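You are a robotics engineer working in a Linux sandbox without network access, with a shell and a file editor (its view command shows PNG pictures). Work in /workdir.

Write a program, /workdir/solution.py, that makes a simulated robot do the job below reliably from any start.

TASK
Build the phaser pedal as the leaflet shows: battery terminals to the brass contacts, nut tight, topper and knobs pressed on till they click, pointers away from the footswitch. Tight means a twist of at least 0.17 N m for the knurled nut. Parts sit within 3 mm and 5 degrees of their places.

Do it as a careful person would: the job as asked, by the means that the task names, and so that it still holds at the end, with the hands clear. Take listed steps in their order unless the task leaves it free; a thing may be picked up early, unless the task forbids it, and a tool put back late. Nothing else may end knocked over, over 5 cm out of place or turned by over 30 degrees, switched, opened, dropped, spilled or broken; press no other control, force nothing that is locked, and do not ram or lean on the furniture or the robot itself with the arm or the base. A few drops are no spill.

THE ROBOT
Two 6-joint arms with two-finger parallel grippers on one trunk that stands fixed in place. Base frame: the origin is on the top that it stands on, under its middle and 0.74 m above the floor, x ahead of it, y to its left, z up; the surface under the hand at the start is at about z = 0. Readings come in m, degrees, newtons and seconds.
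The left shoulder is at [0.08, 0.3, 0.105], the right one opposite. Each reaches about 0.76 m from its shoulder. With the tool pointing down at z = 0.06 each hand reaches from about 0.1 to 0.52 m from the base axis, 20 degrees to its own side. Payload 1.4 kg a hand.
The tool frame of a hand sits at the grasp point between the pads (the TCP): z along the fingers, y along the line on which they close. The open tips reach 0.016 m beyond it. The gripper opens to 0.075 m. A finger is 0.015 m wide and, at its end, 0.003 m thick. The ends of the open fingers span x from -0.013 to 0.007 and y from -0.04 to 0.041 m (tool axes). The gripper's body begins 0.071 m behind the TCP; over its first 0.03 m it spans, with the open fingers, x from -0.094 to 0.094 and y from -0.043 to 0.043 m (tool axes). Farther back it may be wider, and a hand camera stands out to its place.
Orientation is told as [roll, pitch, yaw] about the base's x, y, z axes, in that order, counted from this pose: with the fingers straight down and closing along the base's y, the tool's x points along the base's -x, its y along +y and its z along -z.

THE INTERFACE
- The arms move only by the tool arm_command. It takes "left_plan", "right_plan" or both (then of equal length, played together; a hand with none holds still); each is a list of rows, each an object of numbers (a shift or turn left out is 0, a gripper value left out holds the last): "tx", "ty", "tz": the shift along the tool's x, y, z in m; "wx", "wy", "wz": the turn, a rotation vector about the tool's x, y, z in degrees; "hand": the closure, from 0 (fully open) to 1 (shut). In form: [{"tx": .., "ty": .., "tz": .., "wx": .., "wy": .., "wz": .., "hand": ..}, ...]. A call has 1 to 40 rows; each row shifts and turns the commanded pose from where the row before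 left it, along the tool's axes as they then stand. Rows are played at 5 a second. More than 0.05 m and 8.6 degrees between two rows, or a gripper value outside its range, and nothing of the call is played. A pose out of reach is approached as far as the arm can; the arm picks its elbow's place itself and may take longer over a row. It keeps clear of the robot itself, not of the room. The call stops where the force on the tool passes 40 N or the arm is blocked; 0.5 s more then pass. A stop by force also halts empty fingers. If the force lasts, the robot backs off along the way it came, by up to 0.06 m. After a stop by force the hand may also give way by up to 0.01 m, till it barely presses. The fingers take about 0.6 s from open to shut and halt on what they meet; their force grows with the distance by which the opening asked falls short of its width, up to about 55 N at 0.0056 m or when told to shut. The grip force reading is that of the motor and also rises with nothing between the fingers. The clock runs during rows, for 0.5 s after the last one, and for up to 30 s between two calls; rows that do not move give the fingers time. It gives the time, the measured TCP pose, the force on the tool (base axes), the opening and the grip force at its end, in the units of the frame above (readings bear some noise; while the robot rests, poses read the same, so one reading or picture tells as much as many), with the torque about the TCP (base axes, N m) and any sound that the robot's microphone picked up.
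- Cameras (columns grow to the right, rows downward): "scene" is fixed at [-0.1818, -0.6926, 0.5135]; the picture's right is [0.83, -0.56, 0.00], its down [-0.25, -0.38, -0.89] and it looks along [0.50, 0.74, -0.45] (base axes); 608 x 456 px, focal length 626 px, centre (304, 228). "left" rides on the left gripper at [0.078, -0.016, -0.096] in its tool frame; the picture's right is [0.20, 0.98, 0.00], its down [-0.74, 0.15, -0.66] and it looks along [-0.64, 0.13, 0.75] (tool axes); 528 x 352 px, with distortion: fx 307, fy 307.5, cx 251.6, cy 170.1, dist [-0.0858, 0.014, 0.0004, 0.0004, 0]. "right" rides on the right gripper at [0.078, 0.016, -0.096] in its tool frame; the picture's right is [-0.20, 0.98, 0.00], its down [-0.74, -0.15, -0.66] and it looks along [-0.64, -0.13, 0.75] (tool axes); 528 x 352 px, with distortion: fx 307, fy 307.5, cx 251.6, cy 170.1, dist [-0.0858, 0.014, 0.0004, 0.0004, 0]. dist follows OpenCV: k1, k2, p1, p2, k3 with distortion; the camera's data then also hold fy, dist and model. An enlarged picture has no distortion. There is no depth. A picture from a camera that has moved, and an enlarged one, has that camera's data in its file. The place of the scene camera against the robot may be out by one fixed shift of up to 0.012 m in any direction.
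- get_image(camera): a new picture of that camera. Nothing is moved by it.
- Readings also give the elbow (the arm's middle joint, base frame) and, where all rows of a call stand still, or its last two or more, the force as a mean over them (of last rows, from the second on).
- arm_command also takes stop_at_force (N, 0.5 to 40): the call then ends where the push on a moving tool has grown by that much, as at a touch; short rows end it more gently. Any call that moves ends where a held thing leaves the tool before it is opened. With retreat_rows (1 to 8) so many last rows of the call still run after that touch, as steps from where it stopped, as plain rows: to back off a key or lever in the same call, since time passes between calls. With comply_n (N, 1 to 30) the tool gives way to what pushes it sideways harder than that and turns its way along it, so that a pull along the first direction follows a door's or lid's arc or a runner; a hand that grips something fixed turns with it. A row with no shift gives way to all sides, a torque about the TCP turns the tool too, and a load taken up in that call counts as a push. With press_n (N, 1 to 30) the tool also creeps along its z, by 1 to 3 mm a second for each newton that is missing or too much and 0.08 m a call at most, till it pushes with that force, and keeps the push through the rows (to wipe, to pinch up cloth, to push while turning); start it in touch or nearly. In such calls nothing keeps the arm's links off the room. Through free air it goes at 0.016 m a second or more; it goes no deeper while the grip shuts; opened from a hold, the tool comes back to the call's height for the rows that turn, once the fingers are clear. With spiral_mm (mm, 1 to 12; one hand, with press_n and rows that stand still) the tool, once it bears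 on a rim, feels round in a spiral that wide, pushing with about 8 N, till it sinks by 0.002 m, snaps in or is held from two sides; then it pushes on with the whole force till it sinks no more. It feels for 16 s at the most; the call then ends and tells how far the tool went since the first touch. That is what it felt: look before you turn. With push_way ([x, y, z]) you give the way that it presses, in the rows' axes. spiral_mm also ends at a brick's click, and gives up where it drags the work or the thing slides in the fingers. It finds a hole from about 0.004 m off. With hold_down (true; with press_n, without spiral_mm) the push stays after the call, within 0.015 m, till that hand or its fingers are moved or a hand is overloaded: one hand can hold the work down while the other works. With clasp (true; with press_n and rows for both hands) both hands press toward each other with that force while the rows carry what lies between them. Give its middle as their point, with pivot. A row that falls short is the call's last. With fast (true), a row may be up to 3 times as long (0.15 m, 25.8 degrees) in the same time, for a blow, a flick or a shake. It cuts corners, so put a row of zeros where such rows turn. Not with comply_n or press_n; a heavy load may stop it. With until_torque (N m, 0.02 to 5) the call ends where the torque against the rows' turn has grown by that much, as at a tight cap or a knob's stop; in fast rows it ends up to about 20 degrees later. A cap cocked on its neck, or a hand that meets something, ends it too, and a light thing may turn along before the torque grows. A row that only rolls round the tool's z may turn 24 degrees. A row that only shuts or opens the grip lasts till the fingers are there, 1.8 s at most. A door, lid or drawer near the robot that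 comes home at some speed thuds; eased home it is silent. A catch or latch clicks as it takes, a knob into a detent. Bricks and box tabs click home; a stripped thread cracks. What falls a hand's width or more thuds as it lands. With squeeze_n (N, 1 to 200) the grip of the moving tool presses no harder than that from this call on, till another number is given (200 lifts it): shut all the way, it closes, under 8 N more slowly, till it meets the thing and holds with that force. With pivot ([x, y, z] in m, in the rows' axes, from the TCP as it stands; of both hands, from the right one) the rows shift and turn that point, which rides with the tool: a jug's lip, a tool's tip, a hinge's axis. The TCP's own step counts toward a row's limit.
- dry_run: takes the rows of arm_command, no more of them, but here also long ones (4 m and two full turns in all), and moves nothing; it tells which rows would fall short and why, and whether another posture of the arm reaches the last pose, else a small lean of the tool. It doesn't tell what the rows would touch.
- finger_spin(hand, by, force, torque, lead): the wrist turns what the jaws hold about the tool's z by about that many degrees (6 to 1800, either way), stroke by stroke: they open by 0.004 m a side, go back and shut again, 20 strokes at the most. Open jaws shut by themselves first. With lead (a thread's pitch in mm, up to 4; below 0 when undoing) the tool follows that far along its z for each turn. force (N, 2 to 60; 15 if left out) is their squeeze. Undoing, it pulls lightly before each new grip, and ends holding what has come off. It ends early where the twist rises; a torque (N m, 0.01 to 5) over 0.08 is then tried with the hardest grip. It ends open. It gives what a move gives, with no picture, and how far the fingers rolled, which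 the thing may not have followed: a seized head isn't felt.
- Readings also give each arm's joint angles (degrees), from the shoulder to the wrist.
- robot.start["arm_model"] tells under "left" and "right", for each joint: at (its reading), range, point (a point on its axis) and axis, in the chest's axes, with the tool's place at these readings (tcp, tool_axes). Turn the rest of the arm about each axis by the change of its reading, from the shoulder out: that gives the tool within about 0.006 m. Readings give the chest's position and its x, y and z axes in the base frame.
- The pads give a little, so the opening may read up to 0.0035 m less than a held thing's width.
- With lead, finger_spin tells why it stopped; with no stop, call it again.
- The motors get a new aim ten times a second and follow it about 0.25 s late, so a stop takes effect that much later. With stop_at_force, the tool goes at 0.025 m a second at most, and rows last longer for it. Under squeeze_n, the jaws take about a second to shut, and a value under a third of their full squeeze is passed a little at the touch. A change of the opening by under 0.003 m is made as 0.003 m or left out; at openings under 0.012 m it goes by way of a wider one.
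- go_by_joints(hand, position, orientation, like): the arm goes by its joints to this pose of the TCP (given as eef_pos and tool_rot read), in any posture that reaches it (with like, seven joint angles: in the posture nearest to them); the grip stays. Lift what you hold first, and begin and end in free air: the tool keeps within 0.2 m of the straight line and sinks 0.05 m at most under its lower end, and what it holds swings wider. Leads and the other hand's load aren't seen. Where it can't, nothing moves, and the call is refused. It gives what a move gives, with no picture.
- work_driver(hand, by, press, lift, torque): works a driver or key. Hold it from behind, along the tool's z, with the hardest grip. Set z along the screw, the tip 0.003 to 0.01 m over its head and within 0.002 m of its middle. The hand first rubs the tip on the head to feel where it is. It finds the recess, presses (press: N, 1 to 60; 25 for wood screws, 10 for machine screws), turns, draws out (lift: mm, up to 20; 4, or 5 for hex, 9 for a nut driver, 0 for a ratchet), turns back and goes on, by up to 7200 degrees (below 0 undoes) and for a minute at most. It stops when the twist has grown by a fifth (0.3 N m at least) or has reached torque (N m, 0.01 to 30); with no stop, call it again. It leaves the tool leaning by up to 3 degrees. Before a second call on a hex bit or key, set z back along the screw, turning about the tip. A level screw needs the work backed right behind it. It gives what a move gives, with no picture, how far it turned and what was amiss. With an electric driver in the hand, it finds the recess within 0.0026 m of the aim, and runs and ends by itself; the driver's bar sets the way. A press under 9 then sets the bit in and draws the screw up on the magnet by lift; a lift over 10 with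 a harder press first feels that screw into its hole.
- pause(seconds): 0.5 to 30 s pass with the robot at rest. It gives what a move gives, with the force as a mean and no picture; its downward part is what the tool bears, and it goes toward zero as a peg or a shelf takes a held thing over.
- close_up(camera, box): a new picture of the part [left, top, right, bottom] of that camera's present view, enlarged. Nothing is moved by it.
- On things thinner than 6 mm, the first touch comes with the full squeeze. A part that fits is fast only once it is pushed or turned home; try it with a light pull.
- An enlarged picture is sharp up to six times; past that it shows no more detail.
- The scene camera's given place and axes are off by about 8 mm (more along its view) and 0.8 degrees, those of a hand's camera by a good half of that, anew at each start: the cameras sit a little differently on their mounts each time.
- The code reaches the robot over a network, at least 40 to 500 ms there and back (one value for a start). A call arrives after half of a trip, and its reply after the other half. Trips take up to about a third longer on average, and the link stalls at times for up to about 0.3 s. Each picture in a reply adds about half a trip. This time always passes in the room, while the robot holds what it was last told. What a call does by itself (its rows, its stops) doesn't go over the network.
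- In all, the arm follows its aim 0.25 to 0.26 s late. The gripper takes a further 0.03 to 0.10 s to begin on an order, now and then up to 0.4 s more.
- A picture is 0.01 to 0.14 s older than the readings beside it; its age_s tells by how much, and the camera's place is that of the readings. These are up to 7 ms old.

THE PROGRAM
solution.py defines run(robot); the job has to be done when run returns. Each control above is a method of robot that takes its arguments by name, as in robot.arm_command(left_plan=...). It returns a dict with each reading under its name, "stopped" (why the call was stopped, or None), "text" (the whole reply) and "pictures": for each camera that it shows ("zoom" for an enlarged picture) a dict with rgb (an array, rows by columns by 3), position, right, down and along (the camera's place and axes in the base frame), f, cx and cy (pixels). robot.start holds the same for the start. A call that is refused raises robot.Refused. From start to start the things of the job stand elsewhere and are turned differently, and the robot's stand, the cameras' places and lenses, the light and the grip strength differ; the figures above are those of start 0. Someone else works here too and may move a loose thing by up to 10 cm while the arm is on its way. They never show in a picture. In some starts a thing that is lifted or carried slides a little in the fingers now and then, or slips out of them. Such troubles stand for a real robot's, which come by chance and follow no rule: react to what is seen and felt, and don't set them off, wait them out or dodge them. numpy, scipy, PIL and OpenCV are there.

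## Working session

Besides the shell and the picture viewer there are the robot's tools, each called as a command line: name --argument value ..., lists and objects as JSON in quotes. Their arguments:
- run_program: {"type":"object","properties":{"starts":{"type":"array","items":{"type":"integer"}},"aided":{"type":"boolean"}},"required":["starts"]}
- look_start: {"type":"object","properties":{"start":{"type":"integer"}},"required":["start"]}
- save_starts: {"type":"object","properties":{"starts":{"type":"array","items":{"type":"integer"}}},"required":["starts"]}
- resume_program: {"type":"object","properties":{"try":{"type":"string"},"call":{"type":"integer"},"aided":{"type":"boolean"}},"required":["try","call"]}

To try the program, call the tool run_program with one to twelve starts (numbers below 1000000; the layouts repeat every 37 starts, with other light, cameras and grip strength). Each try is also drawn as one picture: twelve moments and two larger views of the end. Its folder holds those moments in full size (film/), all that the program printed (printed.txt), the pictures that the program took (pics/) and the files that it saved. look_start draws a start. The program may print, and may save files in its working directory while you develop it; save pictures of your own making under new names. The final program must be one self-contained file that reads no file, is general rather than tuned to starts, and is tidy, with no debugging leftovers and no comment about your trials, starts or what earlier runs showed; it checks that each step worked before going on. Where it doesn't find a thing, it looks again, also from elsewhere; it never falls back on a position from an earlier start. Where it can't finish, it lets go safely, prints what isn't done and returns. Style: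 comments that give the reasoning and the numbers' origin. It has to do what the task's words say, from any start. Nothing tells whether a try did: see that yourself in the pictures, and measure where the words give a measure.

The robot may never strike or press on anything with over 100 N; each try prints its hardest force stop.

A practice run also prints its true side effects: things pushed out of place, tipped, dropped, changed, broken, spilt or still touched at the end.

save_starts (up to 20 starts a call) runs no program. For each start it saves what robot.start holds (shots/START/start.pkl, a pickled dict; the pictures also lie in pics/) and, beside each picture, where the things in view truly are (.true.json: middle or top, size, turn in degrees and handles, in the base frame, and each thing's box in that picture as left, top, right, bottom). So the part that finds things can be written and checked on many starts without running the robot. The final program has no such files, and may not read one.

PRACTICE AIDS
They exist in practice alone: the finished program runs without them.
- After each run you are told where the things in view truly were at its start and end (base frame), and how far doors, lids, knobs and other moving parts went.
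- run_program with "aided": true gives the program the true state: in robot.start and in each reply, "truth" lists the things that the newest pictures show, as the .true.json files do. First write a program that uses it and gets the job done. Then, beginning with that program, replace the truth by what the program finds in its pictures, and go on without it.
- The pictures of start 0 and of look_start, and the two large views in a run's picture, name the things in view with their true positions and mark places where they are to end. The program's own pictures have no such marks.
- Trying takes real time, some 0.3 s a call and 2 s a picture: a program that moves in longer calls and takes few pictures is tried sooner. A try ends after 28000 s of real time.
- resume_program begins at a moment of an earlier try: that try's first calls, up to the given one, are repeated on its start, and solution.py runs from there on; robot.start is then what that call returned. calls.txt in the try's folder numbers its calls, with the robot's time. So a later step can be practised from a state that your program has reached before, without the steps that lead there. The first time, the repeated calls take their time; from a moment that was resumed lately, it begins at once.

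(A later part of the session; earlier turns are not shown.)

```bash
cd /workdir; cat src/a_geom.py src/b_edges.py
```

```text
from dataclasses import dataclass, replace
from functools import lru_cache
from itertools import combinations_with_replacement, product

import cv2
import numpy as np
from scipy.spatial import ConvexHull
from scipy.spatial.transform import Rotation


# ---------------------------------------------------------------------------------------------
# Poses. Everything inside the program is in millimetres and degrees; a pose is a 4 x 4 matrix.
# ---------------------------------------------------------------------------------------------

def pose(place=(0, 0, 0), yaw=0.0, pitch=0.0, roll=0.0):
    out = np.eye(4)
    out[:3, :3] = Rotation.from_euler("xyz", [roll, pitch, yaw], degrees=True).as_matrix()
    out[:3, 3] = place
    return out


def inv(a):
    out = np.eye(4)
    out[:3, :3] = a[:3, :3].T
    out[:3, 3] = -a[:3, :3].T @ a[:3, 3]
    return out


def apply(a, points):
    return np.asarray(points, float) @ a[:3, :3].T + a[:3, 3]


def nudge(a, step):
    """The pose shifted by step[:3] and turned about its own origin by step[3:] (outer axes)."""
    out = a.copy()
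    out[:3, 3] += step[:3]
    out[:3, :3] = cv2.Rodrigues(np.radians(np.asarray(step[3:], float)))[0] @ a[:3, :3]
    return out


def gap(a, b):
    """The step that nudges b into a."""
    turn = Rotation.from_matrix(a[:3, :3] @ b[:3, :3].T).as_rotvec(degrees=True)
    return np.r_[a[:3, 3] - b[:3, 3], turn]


def wrap(angle, period=360.0):
    return (angle + period / 2) % period - period / 2


def yaw_of(a):
    """The heading of a pose, taken from its y axis so that it also serves a hand that points down."""
    return np.degrees(np.arctan2(-a[0, 1], a[1, 1]))


def tilt_of(a):
    return np.degrees(np.arccos(np.clip(a[2, 2], -1, 1)))


def lifted(a, height):
    return nudge(a, [0, 0, height, 0, 0, 0])


def norm(v):
    return float(np.linalg.norm(v))


# The tool's axes with the fingers straight down, closing along y.
DOWN = np.diag([-1.0, 1.0, -1.0, 1.0])


def hand_pose(place, yaw=0.0, pitch=0.0, roll=0.0):
    """A tool pose: fingers down, leaning by pitch and roll in its own heading yaw."""
    return pose(place, yaw, pitch, roll) @ DOWN


# ---------------------------------------------------------------------------------------------
# Shapes: the edges that a thing shows in a picture, and convex solids that hide what is behind.
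# ---------------------------------------------------------------------------------------------

def ring(x, y, z, radius, sides=24, phase=0.0):
    angle = np.radians(phase) + np.arange(sides) * 2 * np.pi / sides
    return np.c_[x + radius * np.cos(angle), y + radius * np.sin(angle), np.full(sides, float(z))]


def rect(x0, x1, y0, y1, z):
    return np.array([[x0, y0, z], [x1, y0, z], [x1, y1, z], [x0, y1, z]], float)


class Shape:
    def __init__(self):
        self.lines = []     # (start, end, weight) of every sharp edge
        self.tubes = []     # (start, end, radius, weight): their outline depends on the view
        self.solids = []    # corner points of convex solids
        self._planes = None

    def loop(self, points, weight=1.0, closed=True):
        points = np.asarray(points, float)
        ends = np.roll(points, -1, 0) if closed else points[1:]
        self.lines += [(a, b, weight) for a, b in zip(points, ends)]

    def solid(self, *points):
        self.solids.append(np.vstack(points))

    def prism(self, low, high, weights=(1, 1, 1)):
        """A convex solid between two outlines; the weights are of its lower, upright and upper edges."""
        self.solid(low, high)
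        if weights[0]:
            self.loop(low, weights[0])
        if weights[1]:
            self.lines += [(a, b, weights[1]) for a, b in zip(low, high)]
        if weights[2]:
            self.loop(high, weights[2])

    def box(self, x0, x1, y0, y1, z0, z1, weights=(1, 1, 1)):
        self.prism(rect(x0, x1, y0, y1, z0), rect(x0, x1, y0, y1, z1), weights)

    def post(self, x, y, z0, z1, radius, weights=(1, 1, 1)):
        """An upright cylinder."""
        self.prism(ring(x, y, z0, radius), ring(x, y, z1, radius), (weights[0], 0, weights[2]))
        self.tubes.append((np.array([x, y, z0], float), np.array([x, y, z1], float), radius, weights[1]))

    def add(self, other, at):
        """Builds another shape in at a pose; returns the whole."""
        self.lines += [(apply(at, a), apply(at, b), w) for a, b, w in other.lines]
        self.tubes += [(apply(at, a), apply(at, b), r, w) for a, b, r, w in other.tubes]
        self.solids += [apply(at, s) for s in other.solids]
        self._planes = None
        return self

    def corners(self):
        """The corners of the box round it."""
        points = np.vstack(self.solids)
        return np.stack(np.meshgrid(*zip(points.min(0), points.max(0))), -1).reshape(-1, 3)

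    def segments(self, eye):
        """Starts, ends and weights of all edges as seen from the point eye, hidden ones included."""
        found = list(self.lines)
        for a, b, radius, weight in self.tubes:
            axis = (b - a) / norm(b - a)
            toward = (eye - a) - axis * ((eye - a) @ axis)
            cos = min(radius / norm(toward), 1.0)
            toward = toward / norm(toward)
            for side in (-1, 1):
                out = radius * (cos * toward + side * np.sqrt(1 - cos * cos) * np.cross(axis, toward))
                found.append((a + out, b + out, weight))
        if not found:
            return np.zeros((0, 3)), np.zeros((0, 3)), np.zeros(0)
        return tuple(np.array(column, float) for column in zip(*found))

    def hides(self, eye, points, grow=-0.12):
        """Which points lie behind or in a solid. Shrunk a little, a solid leaves its own edges in view."""
        if self._planes is None:
            self._planes = []
            for corners in self.solids:
                middle = corners.mean(0)
                planes = np.unique(ConvexHull(corners).equations.round(6), axis=0)
                self._planes.append((planes, middle, np.linalg.norm(corners - middle, axis=1).max()))
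        rays = points - eye
        length2 = (rays * rays).sum(1)
        hidden = np.zeros(len(points), bool)
        for planes, middle, radius in self._planes:
            to_middle = middle - eye
            miss2 = to_middle @ to_middle - (rays @ to_middle) ** 2 / length2
            near = np.nonzero((miss2 < (radius + 2 * abs(grow)) ** 2) & ~hidden)[0]
            if not len(near):
                continue
            rate = rays[near] @ planes[:, :3].T
            rate[np.abs(rate) < 1e-9] = 1e-9
            cross = -(planes[:, :3] @ eye + planes[:, 3] - grow) / rate
            enter = np.where(rate < 0, cross, 0).max(1)
            leave = np.where(rate > 0, cross, 1).min(1)
            hidden[near] = enter < leave
        return hidden
from a_geom import *


# ---------------------------------------------------------------------------------------------
# Pictures, and fitting shapes to their edges.
# ---------------------------------------------------------------------------------------------

MARGIN = 70     # the farthest shift of an outline in a search, in half pixels


class Picture:
    """A picture without distortion, and the frame of the camera that took it."""

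    def __init__(self, data, camera):
        self.camera = camera
        self.rgb = np.ascontiguousarray(data["rgb"])
        self.f, self.centre = float(data["f"]), np.array([data["cx"], data["cy"]]) - 0.5
        self.size = np.array(self.rgb.shape[1::-1])
        # In logarithms an edge is as strong in a shadow as in the light; the offset calms the grain.
        self.log = np.log(cv2.GaussianBlur(self.rgb.astype(np.float32), (0, 0), 0.8) + 24.0)
        # But the lens blurs the light itself: only there does an edge stay in its place.
        self.light = cv2.GaussianBlur((self.rgb.astype(np.float32) / 255) ** 1.8, (0, 0), 0.8)
        self._maps = None
        self.number = data.get("number", 0)     #DEV

    def project(self, camera, points):
        local = apply(inv(camera), points)
        depth = np.maximum(local[..., 2], 1e-3)
        return self.centre + self.f * local[..., :2] / depth[..., None], depth

    def inside(self, pixels, margin=3):
        return np.all((pixels >= margin) & (pixels <= self.size - 1 - margin), axis=-1)

    def edge_maps(self):
        """At half size, for each of eight directions: how surely such an edge is near, less the clutter there."""
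        if self._maps is None:
            gx, gy = cv2.Sobel(self.log, -1, 1, 0) / 8, cv2.Sobel(self.log, -1, 0, 1) / 8
            maps = []
            for angle in np.arange(8) * np.pi / 8:
                cos, sin = np.float32(np.cos(angle)), np.float32(np.sin(angle))
                slope = np.linalg.norm(cos * gx + sin * gy, axis=2) - np.linalg.norm(cos * gy - sin * gx, axis=2)
                slope = np.maximum(slope, 0) ** 2
                near = cv2.GaussianBlur(cv2.dilate(slope / (slope + 0.03 ** 2), np.ones((3, 3))), (0, 0), 1.2)
                maps.append(cv2.resize(near, tuple(self.size // 2), interpolation=cv2.INTER_AREA))
            maps = np.array(maps)
            self._maps = np.pad(maps - 0.7 * maps.mean(0), ((0, 0), (MARGIN, MARGIN), (MARGIN, MARGIN)))
        return self._maps


def sample(image, pixels):
    """The image's values at pixel positions of any leading shape."""
    flat = pixels.reshape(-1, 2).astype(np.float32)
    count, width = len(flat), 1024
    grid = np.zeros((-(-max(count, 1) // width) * width, 2), np.float32)
    grid[:count] = flat
    values = cv2.remap(image, grid.reshape(-1, width, 2), None, cv2.INTER_LINEAR, borderMode=cv2.BORDER_REPLICATE)
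    return values.reshape((-1,) + image.shape[2:])[:count].reshape(pixels.shape[:-1] + image.shape[2:])


class Outline:
    """Points a few pixels apart on the edges of one thing that a picture should show."""

    def __init__(self, picture, camera, shape, at, screens, spacing=4.0):
        eye = apply(inv(at), camera[:3, 3])
        starts, ends, weights = shape.segments(eye)
        a, depth_a = picture.project(camera, apply(at, starts))
        b, depth_b = picture.project(camera, apply(at, ends))
        length = np.linalg.norm(b - a, axis=1) * (np.minimum(depth_a, depth_b) > 20) * (weights > 0)
        count = np.minimum(np.ceil(length / spacing), 300).astype(int)
        index = np.repeat(np.arange(len(count)), count)
        part = (np.arange(count.sum()) - np.repeat(np.cumsum(count) - count, count) + 0.5) / count[index]
        points = starts[index] + part[:, None] * (ends - starts)[index]
        world = apply(at, points)
        pixels, depth = picture.project(camera, world)
        keep = ~shape.hides(eye, points)
        weights = (weights * np.minimum(length / np.maximum(count, 1) / spacing, 1))[index]
        self.spacing = spacing
        self.whole = max(spacing * (weights * depth)[keep].sum() / picture.f, 1.0)      # mm, were nothing in the way
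        keep &= picture.inside(pixels)
        for other, other_at, grow in screens:
            back = inv(other_at)
            keep[keep] = ~other.hides(apply(back, camera[:3, 3]), apply(back, world[keep]), grow)
        self.index, self.part = index[keep], part[keep]     #DEV
        self.points, self.pixels, self.depth, self.weights = points[keep], pixels[keep], depth[keep], weights[keep]
        along = (b - a)[index[keep]] / length[index[keep], None]
        self.normals = np.c_[-along[:, 1], along[:, 0]]

    def length(self, picture):
        """How much of it is in view, in millimetres."""
        return self.spacing * (self.weights * self.depth).sum() / picture.f

    def profiles(self, picture, reach):
        """The edge strength across each point, in pixel steps from -reach to reach."""
        steps = np.arange(-reach - 1, reach + 2)
        across = self.pixels[:, None] + steps[None, :, None] * self.normals[:, None]
        along = np.c_[self.normals[:, 1], -self.normals[:, 0]][:, None] * 1.5
        before, here, after = (sample(picture.log, across + k * along) for k in (-1, 0, 1))
        mean = (before + here + after) / 3
        slope = np.linalg.norm(mean[:, 2:] - mean[:, :-2], axis=2) / 2
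        # An edge that runs across the expected one does not count.
        askew = np.linalg.norm(after - before, axis=2)[:, 1:-1] / 3
        return np.maximum(slope - askew, 0) * picture.inside(across[:, 1:-1], 1)

    def find_edges(self, picture, reach, most=4):
        """Notes, for each point, where the strongest edges across it lie and how much they are trusted."""
        strength = self.profiles(picture, reach + 1)
        left, mid, right = strength[:, :-2], strength[:, 1:-1], strength[:, 2:]
        peaks = np.where((mid >= left) & (mid > right), mid, 0)
        best = np.argsort(-peaks, axis=1)[:, :most]
        peaks = np.take_along_axis(peaks, best, 1)
        # Each edge is placed at the middle of the steepest part of the light's slope there.
        steps = (best - reach)[..., None] + np.arange(-2.5, 2.6, 0.5)
        light = sample(picture.light, self.pixels[:, None, None] + steps[..., None] * self.normals[:, None, None])
        slope = np.linalg.norm(light[:, :, 2:] - light[:, :, :-2], axis=-1)
        steep = np.maximum(slope - 0.7 * slope[..., 1:-1].max(-1, keepdims=True), 0) + 1e-9
        self.found = (self.pixels * self.normals).sum(1)[:, None] + (steep * steps[..., 1:-1]).sum(-1) / steep.sum(-1)
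        # Grain makes slopes of about 0.01 a pixel; from 0.04 on an edge is surely one.
        self.trust = peaks ** 2 / (peaks ** 2 + 0.03 ** 2)

    def match(self, pixels, spread):
        """The distance from each point to its likeliest edge, and the weight of that match."""
        miss = self.found - (pixels * self.normals).sum(1)[:, None]
        belief = self.trust * np.exp(-0.5 * (miss / np.reshape(spread, (-1, 1))) ** 2)
        total = belief.sum(1)
        return (belief * miss).sum(1) / (total + 1e-12), self.weights * total / (total + 0.15)
```

```bash
cd /workdir; cat src/c_belief.py src/d_parts.py
```

```text
from a_geom import *


# ---------------------------------------------------------------------------------------------
# What is believed about the arms, the cameras and the things: one Kalman filter for all of it.
# Since the errors are tied together, a part's place as seen from a hand is known much better
# than the place of either, and every picture also calibrates the arm that took it.
# ---------------------------------------------------------------------------------------------

class Belief:
    def __init__(self):
        self.cov = np.zeros((0, 0))
        self.owners = []

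    def claim(self, spread, correct):
        """Adds six unknowns with these standard deviations; correct(step) applies a change to them."""
        slot = slice(len(self.cov), len(self.cov) + 6)
        self.cov = np.pad(self.cov, (0, 6))
        self.owners.append((slot, correct))
        self.fade(slot, 0, spread)
        return slot

    def fade(self, slot, kept, spread):
        """Keeps a share of what is known of six unknowns and adds fresh doubt."""
        self.cov[slot] *= kept
        self.cov[:, slot] *= kept
        self.cov[slot, slot] += np.diag(np.square(spread))

    def learn(self, rates, sureness, miss):
        """Takes in a fitted pose. miss() is the step still wanting to it, sureness the fit's information."""
        tied = self.cov @ rates.T
        doubt = rates @ tied
        for _ in range(3):      # repeated, because turns of a few degrees are not quite linear
            step = tied @ np.linalg.solve(doubt + 1e-9 * np.eye(len(doubt)), miss())
            for slot, correct in self.owners:
                correct(step[slot])
        self.cov -= tied @ np.linalg.solve(np.eye(len(doubt)) + sureness @ doubt, sureness) @ tied.T
        self.cov = (self.cov + self.cov.T) / 2


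def lever(arm):
    """How a step of a body shows at a point that lies by arm from its origin."""
    out = np.eye(6)
    out[:3, 3:] = np.radians(np.cross(np.eye(3), arm)).T
    return out


class Uncertain:
    """Something with a pose(), and with rates() that tell how this changes with each unknown of the belief."""

    def rates_from(self, other):
        """The rates of its pose as another sees it."""
        return self.rates() - lever(self.pose()[:3, 3] - other.pose()[:3, 3]) @ other.rates()

    def doubt_from(self, other):
        rates = self.rates_from(other)
        return rates @ self.belief.cov @ rates.T


class Frame(Uncertain):
    """Something that stands free or rides on a parent."""

    def __init__(self, belief, parent, local, spread):
        self.belief, self.parent, self.local = belief, parent, local
        self.slot = belief.claim(spread, self.correct)

    def correct(self, step):
        self.local = nudge(self.local, step)

    def pose(self):
        return self.local if self.parent is None else self.parent.pose() @ self.local

    def rates(self):
        if self.parent is None:
            out = np.zeros((6, len(self.belief.cov)))
            out[:, self.slot] = np.eye(6)
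            return out
        on = self.parent.pose()
        out = lever(on[:3, :3] @ self.local[:3, 3]) @ self.parent.rates()
        out[:, self.slot] += np.kron(np.eye(2), on[:3, :3])
        return out

    def put(self, parent, local, spread):
        """Starts afresh from a new pose."""
        self.parent, self.local = parent, local
        self.belief.fade(self.slot, 0, spread)

    def hand_to(self, parent, spread):
        """Stays where it is, give or take the spread, but rides on another parent from now on."""
        before, now = self.rates(), self.pose()
        self.parent, self.local = parent, now if parent is None else inv(parent.pose()) @ now
        after = self.rates()
        own = after[:, self.slot].copy()
        after[:, self.slot] = 0
        change = np.eye(len(self.belief.cov))
        change[self.slot] = own.T @ (before - after)
        self.belief.cov = change @ self.belief.cov @ change.T
        self.loosen(spread)

    def loosen(self, spread):
        self.belief.fade(self.slot, 1, spread)
from a_geom import *


# ---------------------------------------------------------------------------------------------
# The kit. Sizes are measured from enlarged pictures of the parts. Each part's origin is the
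# middle of its underside; x runs from the footswitch to the knobs and y to the left of that.
# ---------------------------------------------------------------------------------------------

PLATE = 5.5                                     # the base plate's top, on which jacks, battery and shell stand
JACK_SEATS = [(28.0, -14.2), (28.0, 14.2)]
BATTERY_SEAT = (-19.0, 0.0)
STANDOFFS, STANDOFF_TOP, PIN_TOP = (3.0, 60.0), 25.6, 32.5
BOARD_X = 31.5
FOOTSWITCH_X, BUSHING_TOP, PLUNGER_TOP = -49.0, 57.3, 66.0
POTS = [(19.0, 0.0), (46.0, -14.0), (46.0, 14.0)]      # MIX, DEPTH, SPEED
SHAFT_TOP = 59.6
SHELL_HEIGHT = 42.0
TOPPER_FOOT, KNOB_FOOT = 57.9, 48.9             # where these sit once they have clicked


def add_pocket(shape, x, y, half_x, half_y, top, wall=2.06, bevel=1.12):
    outer = [rect(x - half_x, x + half_x, y - half_y, y + half_y, z) for z in (PLATE, top)]
    inner = [rect(x - half_x + wall, x + half_x - wall, y - half_y + wall, y + half_y - wall, z)
             for z in (PLATE, top - bevel)]
    for outline, weight in zip(outer + inner, (0.7, 1, 0.5, 1)):
        shape.loop(outline, weight)
    for k in range(4):
        shape.solid(*[outline[[k, (k + 1) % 4]] for outline in outer + inner])


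def base_shape():
    shape = Shape()
    shape.box(-74.8, 74.8, -31.8, 31.8, 0, PLATE, (0.3, 0, 1))
    for x, y in JACK_SEATS:
        add_pocket(shape, x, y, 10.33, 11.34, 10.47)
    add_pocket(shape, *BATTERY_SEAT, 15.53, 25.58, 11.44)
    for side in (-1, 1):
        x = BATTERY_SEAT[0] + side * 6.53
        shape.box(x - 3, x + 3, -24.9, -23.9, 11, 17.4, (0, 1, 1))
        for y in (-22.5, 22.5):
            x = side * 65.5
            shape.box(x - 3.07, x + 3.07, y - 3.07, y + 3.07, PLATE, 19.4)
            shape.prism(rect(x - 3.07, x + 3.07, y - 3.07, y + 3.07, 19.4),
                        rect(x - 1.1, x + 1.1, y - 1.1, y + 1.1, 21.5), (0, 0.5, 0.5))
    for x in STANDOFFS:
        shape.prism(ring(x, 0, PLATE, 4.18, 6), ring(x, 0, 24.3, 4.18, 6))
        shape.solid(ring(x, 0, 24.3, 4.18, 6), ring(x, 0, STANDOFF_TOP, 3.3, 6))
        shape.post(x, 0, STANDOFF_TOP, PIN_TOP - 1.5, 1.83, (0, 1, 0))
    x = FOOTSWITCH_X
    shape.box(x - 8.27, x + 8.27, -8.67, 8.67, PLATE, 42.5)
    shape.post(x, 0, 42.5, 55.4, 5.97, (1, 1, 0.5))
    shape.solid(ring(x, 0, 55.4, 5.97), ring(x, 0, BUSHING_TOP, 4.9))
    shape.post(x, 0, BUSHING_TOP, 64.1, 4.0, (0.5, 1, 0.5))
    shape.prism(ring(x, 0, 64.1, 4.0), ring(x, 0, 65.4, 3.03), (0, 0, 1))
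    return shape


def jack_shape():
    shape, nose = Shape(), Shape()
    shape.box(-8, 8, -9, 9, 0, 19.5)
    nose.post(0, 0, 0, 8.7, 5)
    nose.loop(ring(0, 0, 8.7, 3))
    return shape.add(nose, pose((0, -9, 10.2), roll=90))


def battery_shape():
    shape = Shape()
    shape.box(-12.8, 12.8, -21.1, 22.5, 0, 16.3)
    shape.loop([[-12.8, -11.4, 0], [-12.8, -11.4, 16.3], [12.8, -11.4, 16.3], [12.8, -11.4, 0]], closed=False)
    return shape


def board_shape():
    shape = Shape()
    shape.box(-34, 34, -23, 23, 0, 1.6, (0.5, 0, 1))
    for x in STANDOFFS:
        shape.loop(ring(x - BOARD_X, 0, 1.6, 2.69, 16))
    for x, y in POTS:
        x -= BOARD_X
        shape.post(x, y, 1.6, 9.8, 7.8)
        shape.prism(ring(x, y, 9.8, 7.8), ring(x, y, 11.2, 6.83), (0, 0, 0.7))
        shape.post(x, y, 11.2, 22.3, 4.23)
        shape.post(x, y, 22.3, 33, 3, (0.5, 1, 0.5))
        shape.prism(ring(x, y, 33, 3), ring(x, y, 34, 2), (0, 0, 0.7))
    shape.box(-27.1, -9.3, 12.1, 19.9, 1.6, 5.6)
    return shape


def shell_shape():
    shape = Shape()
    shape.box(-72, 72, -29.1, 29.1, 0, SHELL_HEIGHT)
    shape.loop(ring(FOOTSWITCH_X, 0, SHELL_HEIGHT, 6.57))
    for x, y in POTS:
        shape.loop(ring(x, y, SHELL_HEIGHT, 4.96))
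    for y in (-29.1, 29.1):
        shape.loop([[21.6, y, 0], [21.6, y, 17.3], [34.3, y, 17.3], [34.3, y, 0]], closed=False)
    return shape


def nut_shape():
    shape = Shape()
    shape.prism(ring(0, 0, 0, 12.63, 12), ring(0, 0, 9, 12.63, 12), (1, 0.3, 1))
    for z in (0, 9):
        shape.loop(ring(0, 0, z, 6.38))
    return shape


def topper_shape():
    shape = Shape()
    shape.post(0, 0, 0, 12, 10)
    shape.solid(ring(0, 0, 12, 10), ring(0, 0, 13.5, 6))
    shape.loop(ring(0, 0, 0, 4.3))
    return shape


def knob_shape():
    shape = Shape()
    shape.post(0, 0, 0, 16, 8)
    shape.prism(ring(0, 0, 16, 8), ring(0, 0, 17, 7), (0, 0, 0.7))
    shape.loop(rect(0.85, 7.5, -1, 1, 17.1), 2)
    shape.loop(ring(0, 0, 0, 3.3))
    return shape


def gripper_shape(opening):
    return shaped_gripper(round(float(opening), 1))


@lru_cache(maxsize=16)
def shaped_gripper(opening):
    """The two fingers, which flare away from the camera, and the body behind them (tool axes)."""
    levels = [rect(-3.4, 7.6, -0.45, 1.54, 16), rect(-27.6, 8.0, 0.37, 6.42, -12.9),
              rect(-45.4, 9.4, 1.0, 14.76, -35), rect(-59.8, 9.5, 1.48, 21.29, -52)]
    finger, shape = Shape(), Shape()
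    for k in range(3):
        finger.prism(levels[k], levels[k + 1], (k == 0, 1, 0))
    finger.solid(levels[3], rect(-94, 12, 1.5, 26, -71))
    for side in (-1, 1):
        shape.add(finger, np.diag([1, side, 1, 1]) @ pose((0, opening / 2, 0)))
    shape.solid(rect(-94, 20, -43, 43, -71), rect(-94, 20, -43, 43, -160))
    return shape


@dataclass(eq=False)
class Kind:
    """What is known beforehand of one kind of part."""
    shape: Shape
    colour: tuple           # log red/green, log blue/green and log green, as Picture.log has them
    mark: tuple             # a point at which that colour shows
    patch: float            # about how wide the colour is there
    dark: tuple = ()        # points that are darker than that colour, and tell which way round it is
    period: float = 360     # the turn after which it looks the same; 0 where it is round
    pointer: int = 0        # 1 where it has a light pointer, -1 where a dark one
    stands: tuple = (6.0, 3.0)      # the height of its underside, give or take: on its tray or else on the table
    width: float = 0.0      # across the faces by which it is held
    hold: tuple = ()        # where the fingertips go
    turns: tuple = (0, 180)     # the headings with which a hand can hold it
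    pinches: tuple = ()     # heading, middle and width of each line along which it can be pinched to be shifted
    tilts: tuple = (0, 20)  # by about how much it may lean after a fall
    squeeze: float = 25.0   # newtons
    entry: float = 0.0      # how far above its seat it first meets the pedal
    rest: float = 0.0       # how far above its seat it stops under a light push
    snaps: bool = False


ANY_WAY = range(-165, 181, 15)
BASE = Kind(base_shape(), (-0.26, 0.46, 4.3), (FOOTSWITCH_X, 0, 25), 18, stands=(1.5, 0.3))
JACK = Kind(jack_shape(), (0.07, -0.09, 4.15), (0, 0, 15), 16, tilts=(0, 30, 60, 90),
            width=16, hold=(0, 0, 8), turns=(-90, 90), entry=5.0,
            pinches=((90, (0, 0, 9.8), 16), (0, (0, -4.35, 10.2), 26.7)))
# Footswitch and standoff leave the fingers no room by the battery's middle, so it is held by its black cap.
BATTERY = Kind(battery_shape(), (0.39, -0.84, 4.9), (0, 5, 12), 26, dark=((0, -16, 16.5),), tilts=(0, 25, 55, 90),
               width=25.6, hold=(0, -16.5, 7.3), turns=(-90,), squeeze=40, entry=6.0,
               pinches=((90, (0, 0.7, 8.2), 25.6), (0, (0, -0.4, 8.2), 45.8)))
BOARD = Kind(board_shape(), (-0.34, -0.43, 4.6), (0, 0, 1.6), 46, stands=(15.0, 7.5),
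             width=46, hold=(15, 0, -5), entry=PIN_TOP - STANDOFF_TOP, pinches=((0, (14.5, 0, 6), 46),))
SHELL = Kind(shell_shape(), (0.32, 0.47, 4.25), (0, 0, 36), 80, tilts=(0, 12),
             dark=tuple((x, y, SHELL_HEIGHT) for x, y in POTS + [(FOOTSWITCH_X, 0)]),
             width=58.2, hold=(0, 0, 16), entry=23.0, pinches=((0, (0, 0, 21), 58.2),))
NUT = Kind(nut_shape(), (0.30, -0.68, 4.3), (0, 0, 7), 22, period=30, tilts=(0, 25, 55, 90),
           width=24.0, hold=(0, 0, 1.8), turns=ANY_WAY, squeeze=50, entry=19.0, rest=6.4,
           pinches=tuple((turn, (0, 0, 4.5), 24.0) for turn in range(15, 180, 30)))
ROUND = dict(period=0, tilts=(0, 25, 60, 90, 120, 155, 180), turns=ANY_WAY, squeeze=50, snaps=True)
TOPPER = Kind(topper_shape(), (0.24, -1.15, 5.05), (0, 0, 12), 18, width=20, hold=(0, 0, 3), entry=9.0, rest=1.3,
              pinches=tuple((turn, (0, 0, 6), 20) for turn in range(0, 180, 10)), **ROUND)
KNOB = dict(shape=knob_shape(), mark=(0, 0, 17), patch=14, width=16, hold=(0, 0, 4.5), entry=10.8, rest=1.0,
            pinches=tuple((turn, (0, 0, 8), 16) for turn in range(0, 180, 10)), **ROUND)
BLACK_KNOB = Kind(colour=(0.07, -0.10, 4.05), pointer=1, **KNOB)
CREAM_KNOB = Kind(colour=(0.12, -0.22, 5.15), pointer=-1, **KNOB)
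RED_KNOB = Kind(colour=(0.98, -0.15, 4.15), pointer=1, **KNOB)
```

```bash
cd /workdir; cat src/e_arm.py
```

```text
from b_edges import *
from c_belief import *


# ---------------------------------------------------------------------------------------------
# The arms.
# ---------------------------------------------------------------------------------------------

class Trouble(Exception):
    """A step could not be done."""


def camera_pose(data):
    out = pose(1000 * np.array(data["position"]))
    out[:3, :3] = Rotation.from_matrix(np.c_[data["right"], data["down"], data["along"]]).as_matrix()
    return out


WIDEST = 75.0       # the gripper's opening
TIP = 16.0          # how far the fingertips reach beyond the TCP


class Arm(Uncertain):
    """One arm. Its true pose is its reading, corrected by six joint offsets and by the momentary slack."""

    JOINTS = [0, 1, 3, 4, 5, 6]     # the third of the seven readings is not a joint
    # Friction lets each joint rest about this far (degrees) behind its aim, either way.
    PLAY = np.array([0.13, 0.25, 0.25, 0.22, 0.20, 0.15])
    # The joints act as springs of 80 and 10 N m a radian: their lag against the force read under a steady push.
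    STIFFNESS = np.radians([80, 80, 80, 10, 10, 10])
    # What constant offsets leave unexplained: backlash and bending, which change as the arm moves.
    SLACK = np.array([0.9, 0.9, 0.9, 0.25, 0.25, 0.25])

    def __init__(self, robot, belief, side):
        self.robot, self.belief, self.side = robot, belief, side
        self.sign = 1 if side == "left" else -1
        start = robot.start
        model, chest = start["arm_model"][side], 1000 * np.array(start["chest position"])
        self.zero = np.array(model["at"])[self.JOINTS]
        self.range = np.array(model["range"])[self.JOINTS]
        self.points = chest + 1000 * np.array(model["point"])[self.JOINTS]
        axes = np.array(model["axis"])[self.JOINTS]
        self.axes = axes / np.linalg.norm(axes, axis=1, keepdims=True)
        self.home = pose(chest + 1000 * np.array(model["tcp"]))
        self.home[:3, :3] = Rotation.from_matrix(np.array(model["tool_axes"]).T).as_matrix()

        # The tool is said to lie 2 to 6 degrees from its reading: about 2 degrees a joint.
        self.offsets, self.slack = np.zeros(6), np.zeros(6)
        self.offset_slot = belief.claim(np.full(6, 2.0), self.correct_offsets)
        self.slack_slot = belief.claim(self.SLACK, self.correct_slack)
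        self.q = self.zero
        self.take(start)
        self.aim = self.q
        self.load, self.load_width, self.heard = None, 0.0, []

        self.lens = start["pictures"][side]
        self.told_mount = inv(self.chain(self.q)[0]) @ camera_pose(self.lens)
        self.camera = Frame(belief, self, self.told_mount, [6, 6, 6, 0.6, 0.6, 0.6])

    def correct_offsets(self, step):
        self.offsets = self.offsets + step

    def correct_slack(self, step):
        self.slack = self.slack + step

    def chain(self, q):
        """The tool's pose at these joint angles, and how it moves per degree of each joint."""
        link, points, axes = np.eye(4), [], []
        for point, axis, angle in zip(self.points, self.axes, np.radians(q - self.zero)):
            points.append(apply(link, point))
            axes.append(link[:3, :3] @ axis)
            turn = np.eye(4)
            turn[:3, :3] = cv2.Rodrigues(axis * angle)[0]
            turn[:3, 3] = point - turn[:3, :3] @ point
            link = link @ turn
        tool = link @ self.home
        return tool, np.c_[np.radians(np.cross(axes, tool[:3, 3] - points)), axes].T

    def solve(self, tool, q):
        """The joint angles near q that give this pose, and how far they miss it."""
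        for _ in range(40):
            now, rates = self.chain(q)
            miss = gap(tool, now)
            if norm(miss) < 1e-3:
                break
            step = np.linalg.solve(rates.T @ rates + 1e-3 * np.eye(6), rates.T @ miss)
            q = q + step * min(1, 20 / np.abs(step).max())
        return wrap(q), norm(miss)

    def pose(self):
        return nudge(self.chain(self.q + self.offsets)[0], self.slack)

    def rates(self):
        out = np.zeros((6, len(self.belief.cov)))
        out[:, self.offset_slot] = self.chain(self.q + self.offsets)[1]
        out[:, self.slack_slot] = np.eye(6)
        return out

    def joints_for(self, tool):
        """The joint readings at which the tool truly has this pose; None where it is out of reach."""
        # The search starts from the rest posture, swung toward the goal with the wrist rolled to suit.
        way = tool[:2, 3] - self.points[0, :2]
        swing = np.degrees(np.arctan2(way[1], way[0]))
        guess = np.r_[-self.sign * swing, self.zero[1:5], self.sign * wrap(yaw_of(tool) - swing)]
        q, miss = self.solve(nudge(tool, -self.slack), guess)
        q = q - self.offsets
        inside = np.all((q > self.range[:, 0] + 1.5) & (q < self.range[:, 1] - 1.5))
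        return q if miss < 0.1 and inside else None

    def reaches(self, *tools):
        return all(self.joints_for(tool) is not None for tool in tools)

    def take(self, reply):
        """Takes in the readings. The farther the arm has moved, the less holds of its slack."""
        roll, pitch, yaw = reply[self.side + "_tool_rot"]
        q = self.solve(hand_pose(1000 * np.array(reply[self.side + "_eef_pos"]), yaw, pitch, roll),
                       np.array(reply[self.side + "_joint angles"])[self.JOINTS])[0]
        self.forget(np.exp(-(8 + np.abs(q - self.q).sum()) / 150))      # the 8 stands for the reading's own noise
        self.q = q
        self.opening = 1000 * reply[self.side + "_gripper_width"]
        self.push, self.twist = reply[self.side + "_force"][2], reply[self.side + "_moment"][2]

    def forget(self, kept):
        self.slack = self.slack * kept
        self.belief.fade(self.slack_slot, kept, self.SLACK * np.sqrt(1 - kept ** 2))

    def span(self):
        """The true gap between the fingers; on a load the pads give, and it reads less."""
        return self.opening if self.load is None else max(self.opening, self.load_width)

    def box_round(self, points, margin):
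        """The box of the camera's view that holds these points with a margin (mm) round them."""
        lens, size = self.lens, np.array(self.lens["rgb"].shape[1::-1])
        local = apply(inv(self.camera.pose()), points)
        if local[:, 2].min() < 30:
            return None
        flat = np.clip(local[:, :2] / local[:, 2:], -1.3, 1.3)
        flat = flat * (1 + lens["dist"][0] * (flat ** 2).sum(1, keepdims=True))
        pixels = lens["f"] * flat + (lens["cx"], lens["cy"])
        wanted = np.ptp(pixels, axis=0) + 2 * margin * lens["f"] / local[:, 2].mean()
        half = size / 2 * np.clip((wanted / size).max(), 1 / 5.5, 1)       # sharp up to six times
        middle = np.clip((pixels.min(0) + pixels.max(0)) / 2, half, size - half)
        return np.r_[middle - half, middle + half]

    def picture(self, box=None):
        """The hand camera's view, or a box of it, without distortion."""
        self.forget(0.99)       # even at rest the joints creep, by some tenths of a millimetre a minute
        height, width = self.lens["rgb"].shape[:2]
        box = [0, 0, width, height] if box is None else [int(round(v)) for v in box]
        return Picture(self.robot.close_up(camera=self.side, box=box)["pictures"]["zoom"], self.camera)

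    def rows(self, path):
        """One row for each set of joint aims. Rows count from the last aim, not from where the arm is."""
        rows, last = [], self.chain(self.aim)[0]
        for q in path:
            now = self.chain(q)[0]
            step = inv(last) @ now
            turn = Rotation.from_matrix(step[:3, :3]).as_rotvec(degrees=True)
            rows.append(dict(zip(("tx", "ty", "tz", "wx", "wy", "wz"), map(float, np.r_[step[:3, 3] / 1000, turn]))))
            last = now
        return rows

    def call(self, control, rows, **options):
        try:
            return control(**{self.side + "_plan": rows}, **options)
        except self.robot.Refused as refusal:
            raise Trouble(f"the {self.side} arm refused a move ({refusal})") from refusal

    def clears(self, *tools):
        """Whether the arm can pass through these poses without meeting the robot's body; only the robot knows that."""
        aims = [self.aim] + [self.joints_for(tool) for tool in tools]
        if any(q is None for q in aims):
            return False
        path = [q for a, b in zip(aims, aims[1:]) for q in np.linspace(a, b, 2 + int(np.abs(b - a).max() / 25))[1:]]
        text = self.call(self.robot.dry_run, self.rows(path))["text"]
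        trace(f"   dry {text[:260]}")   #DEV
        return "fall short" not in text

    def play(self, path, opening=None, **options):
        rows = self.rows(path)
        if opening is not None:
            rows[0]["hand"] = float(np.clip(1 - opening / WIDEST, 0, 1))
        reply = self.call(self.robot.arm_command, rows, **options)
        self.take(reply)
        self.aim = self.q if reply["stopped"] else path[-1]
        self.heard += [line for line in reply["text"].splitlines() if line.startswith("heard")]
        # The pads give by 3.5 mm at most; fingers that have closed further than that have lost their hold.
        if self.load is not None and self.opening < self.load_width - 6:
            lost, self.load = self.load, None
            lost.lose(fallen=True)
            raise Trouble(f"the {lost.name} slipped out of the fingers")
        return reply

    def run(self, path, opening=None, **options):
        """Plays a path of any length and comes to rest."""
        path = path + path[-1:]
        for first in range(0, len(path), 40):
            reply = self.play(path[first:first + 40], opening, **options)
            if reply["stopped"]:
                break
        return reply

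    def stay(self, rows=1, opening=None, **options):
        return self.play([self.aim] * rows, opening, **options)

    def route(self, tools, pace):
        """Joint aims, one a row, through these true poses at no more than pace (mm a row)."""
        path, begin, last, lag = [], self.pose(), self.q, self.aim - self.q
        for tool in tools:
            end = self.joints_for(tool)
            if end is None:
                raise Trouble(f"the {self.side} hand cannot reach {tool[:3, 3].round()}")
            step = gap(tool, begin)
            # The aim leads each joint by its play, in the direction in which that joint has to go.
            moving = np.clip((end - last) / 0.15, -1, 1)
            lead = self.PLAY * moving + np.clip(lag, -self.PLAY, self.PLAY) * (1 - np.abs(moving))
            # A row may turn by 8.6 degrees; the eased middle of a leg is 1.3 times as fast as its mean.
            rates = np.array([self.chain(q)[1] @ (end + lead - last - lag) for q in np.linspace(last, end, 5)])
            shift, turn = np.linalg.norm(rates.reshape(-1, 2, 3), axis=2).max(0)
            count = max(2, int(np.ceil(1.3 * max(shift / pace, turn / 7.8))))
            share = np.cumsum(np.minimum(np.sin(np.pi * (np.arange(count) + 0.5) / count), 0.7))
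            for part in share / share[-1]:
                q = last + part * (end - last)
                # The TCP lies 44 mm off the wrist's axis; it keeps to a straight line, except in a wide swing.
                if norm(step[3:]) < 15 or norm(step[:3]) < 30:
                    midway = self.chain(q + self.offsets)[0]
                    midway[:3, 3] = begin[:3, 3] + part * step[:3] - self.slack[:3]
                    q = self.solve(midway, q + self.offsets)[0] - self.offsets
                path.append(q + lag + (lead - lag) * part)
            begin, last, lag = tool, end, lead
        return path

    def go(self, *tools, pace=35.0, opening=None, **options):
        """Moves through these true poses in free air."""
        reply = self.run(self.route(tools, pace), opening, **options)
        # More lag than friction explains is sag under a load; the next move makes up for it.
        self.aim = self.q + np.clip(self.aim - self.q, -1.5 * self.PLAY, 1.5 * self.PLAY)
        if reply["stopped"] or norm(gap(tools[-1], self.pose())[:3]) > 25:
            raise Trouble(f"the {self.side} hand was held up on its way")

    def bearing(self, q, force):
        """How far beyond q the joints must aim for the tool to push straight down, without leaning or sliding."""
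        return -force * np.degrees(self.chain(q + self.offsets)[1][2]) / 1000 / self.STIFFNESS

    def press(self, tool, force, pace=5.0, **options):
        """Moves the aim at pace (mm a row) to where the tool would push that hard at this true pose."""
        q = self.joints_for(tool)
        if q is None:
            raise Trouble(f"the {self.side} hand cannot reach {tool[:3, 3].round()}")
        return self.ease(q + self.bearing(q, force), pace, **options)

    def ease(self, aim, pace, **options):
        way = norm(gap(self.chain(aim)[0], self.chain(self.aim)[0]))
        return self.run(list(np.linspace(self.aim, aim, 2 + int(way / pace)))[1:], **options)

    def relax(self, opening=None):
        """Takes the push off, and only then opens the fingers."""
        if np.any(np.abs(self.aim - self.q) > 2 * self.PLAY):
            self.ease(self.q, 8.0)
        return self.stay(1, opening)

    def roll(self, begin, by, twirl, force=0.0, **options):
        """Turns the tool about its own axis from the true pose begin, at twirl degrees a row, pushing with a force."""
        count = int(np.ceil(abs(by) / twirl)) + 1
        share = np.cumsum(np.r_[0, 0.5, np.ones(count - 2), 0.5])
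        aims = [self.joints_for(begin @ pose(yaw=turn)) for turn in by * share / share[-1]]
        if any(q is None for q in aims):
            raise Trouble(f"the {self.side} hand cannot turn that far")
        lead = self.PLAY * np.clip(np.gradient(aims, axis=0) / 0.05, -1, 1)
        path = np.array([q + ahead + self.bearing(q, force) for q, ahead in zip(aims, lead)])
        # What differs at the outset is made up over the first rows.
        path += np.outer(np.maximum(1 - np.arange(len(path)) / min(4, count), 0), self.aim - path[0])
        return self.run(list(path[1:]), fast=twirl > 8, **options)
```

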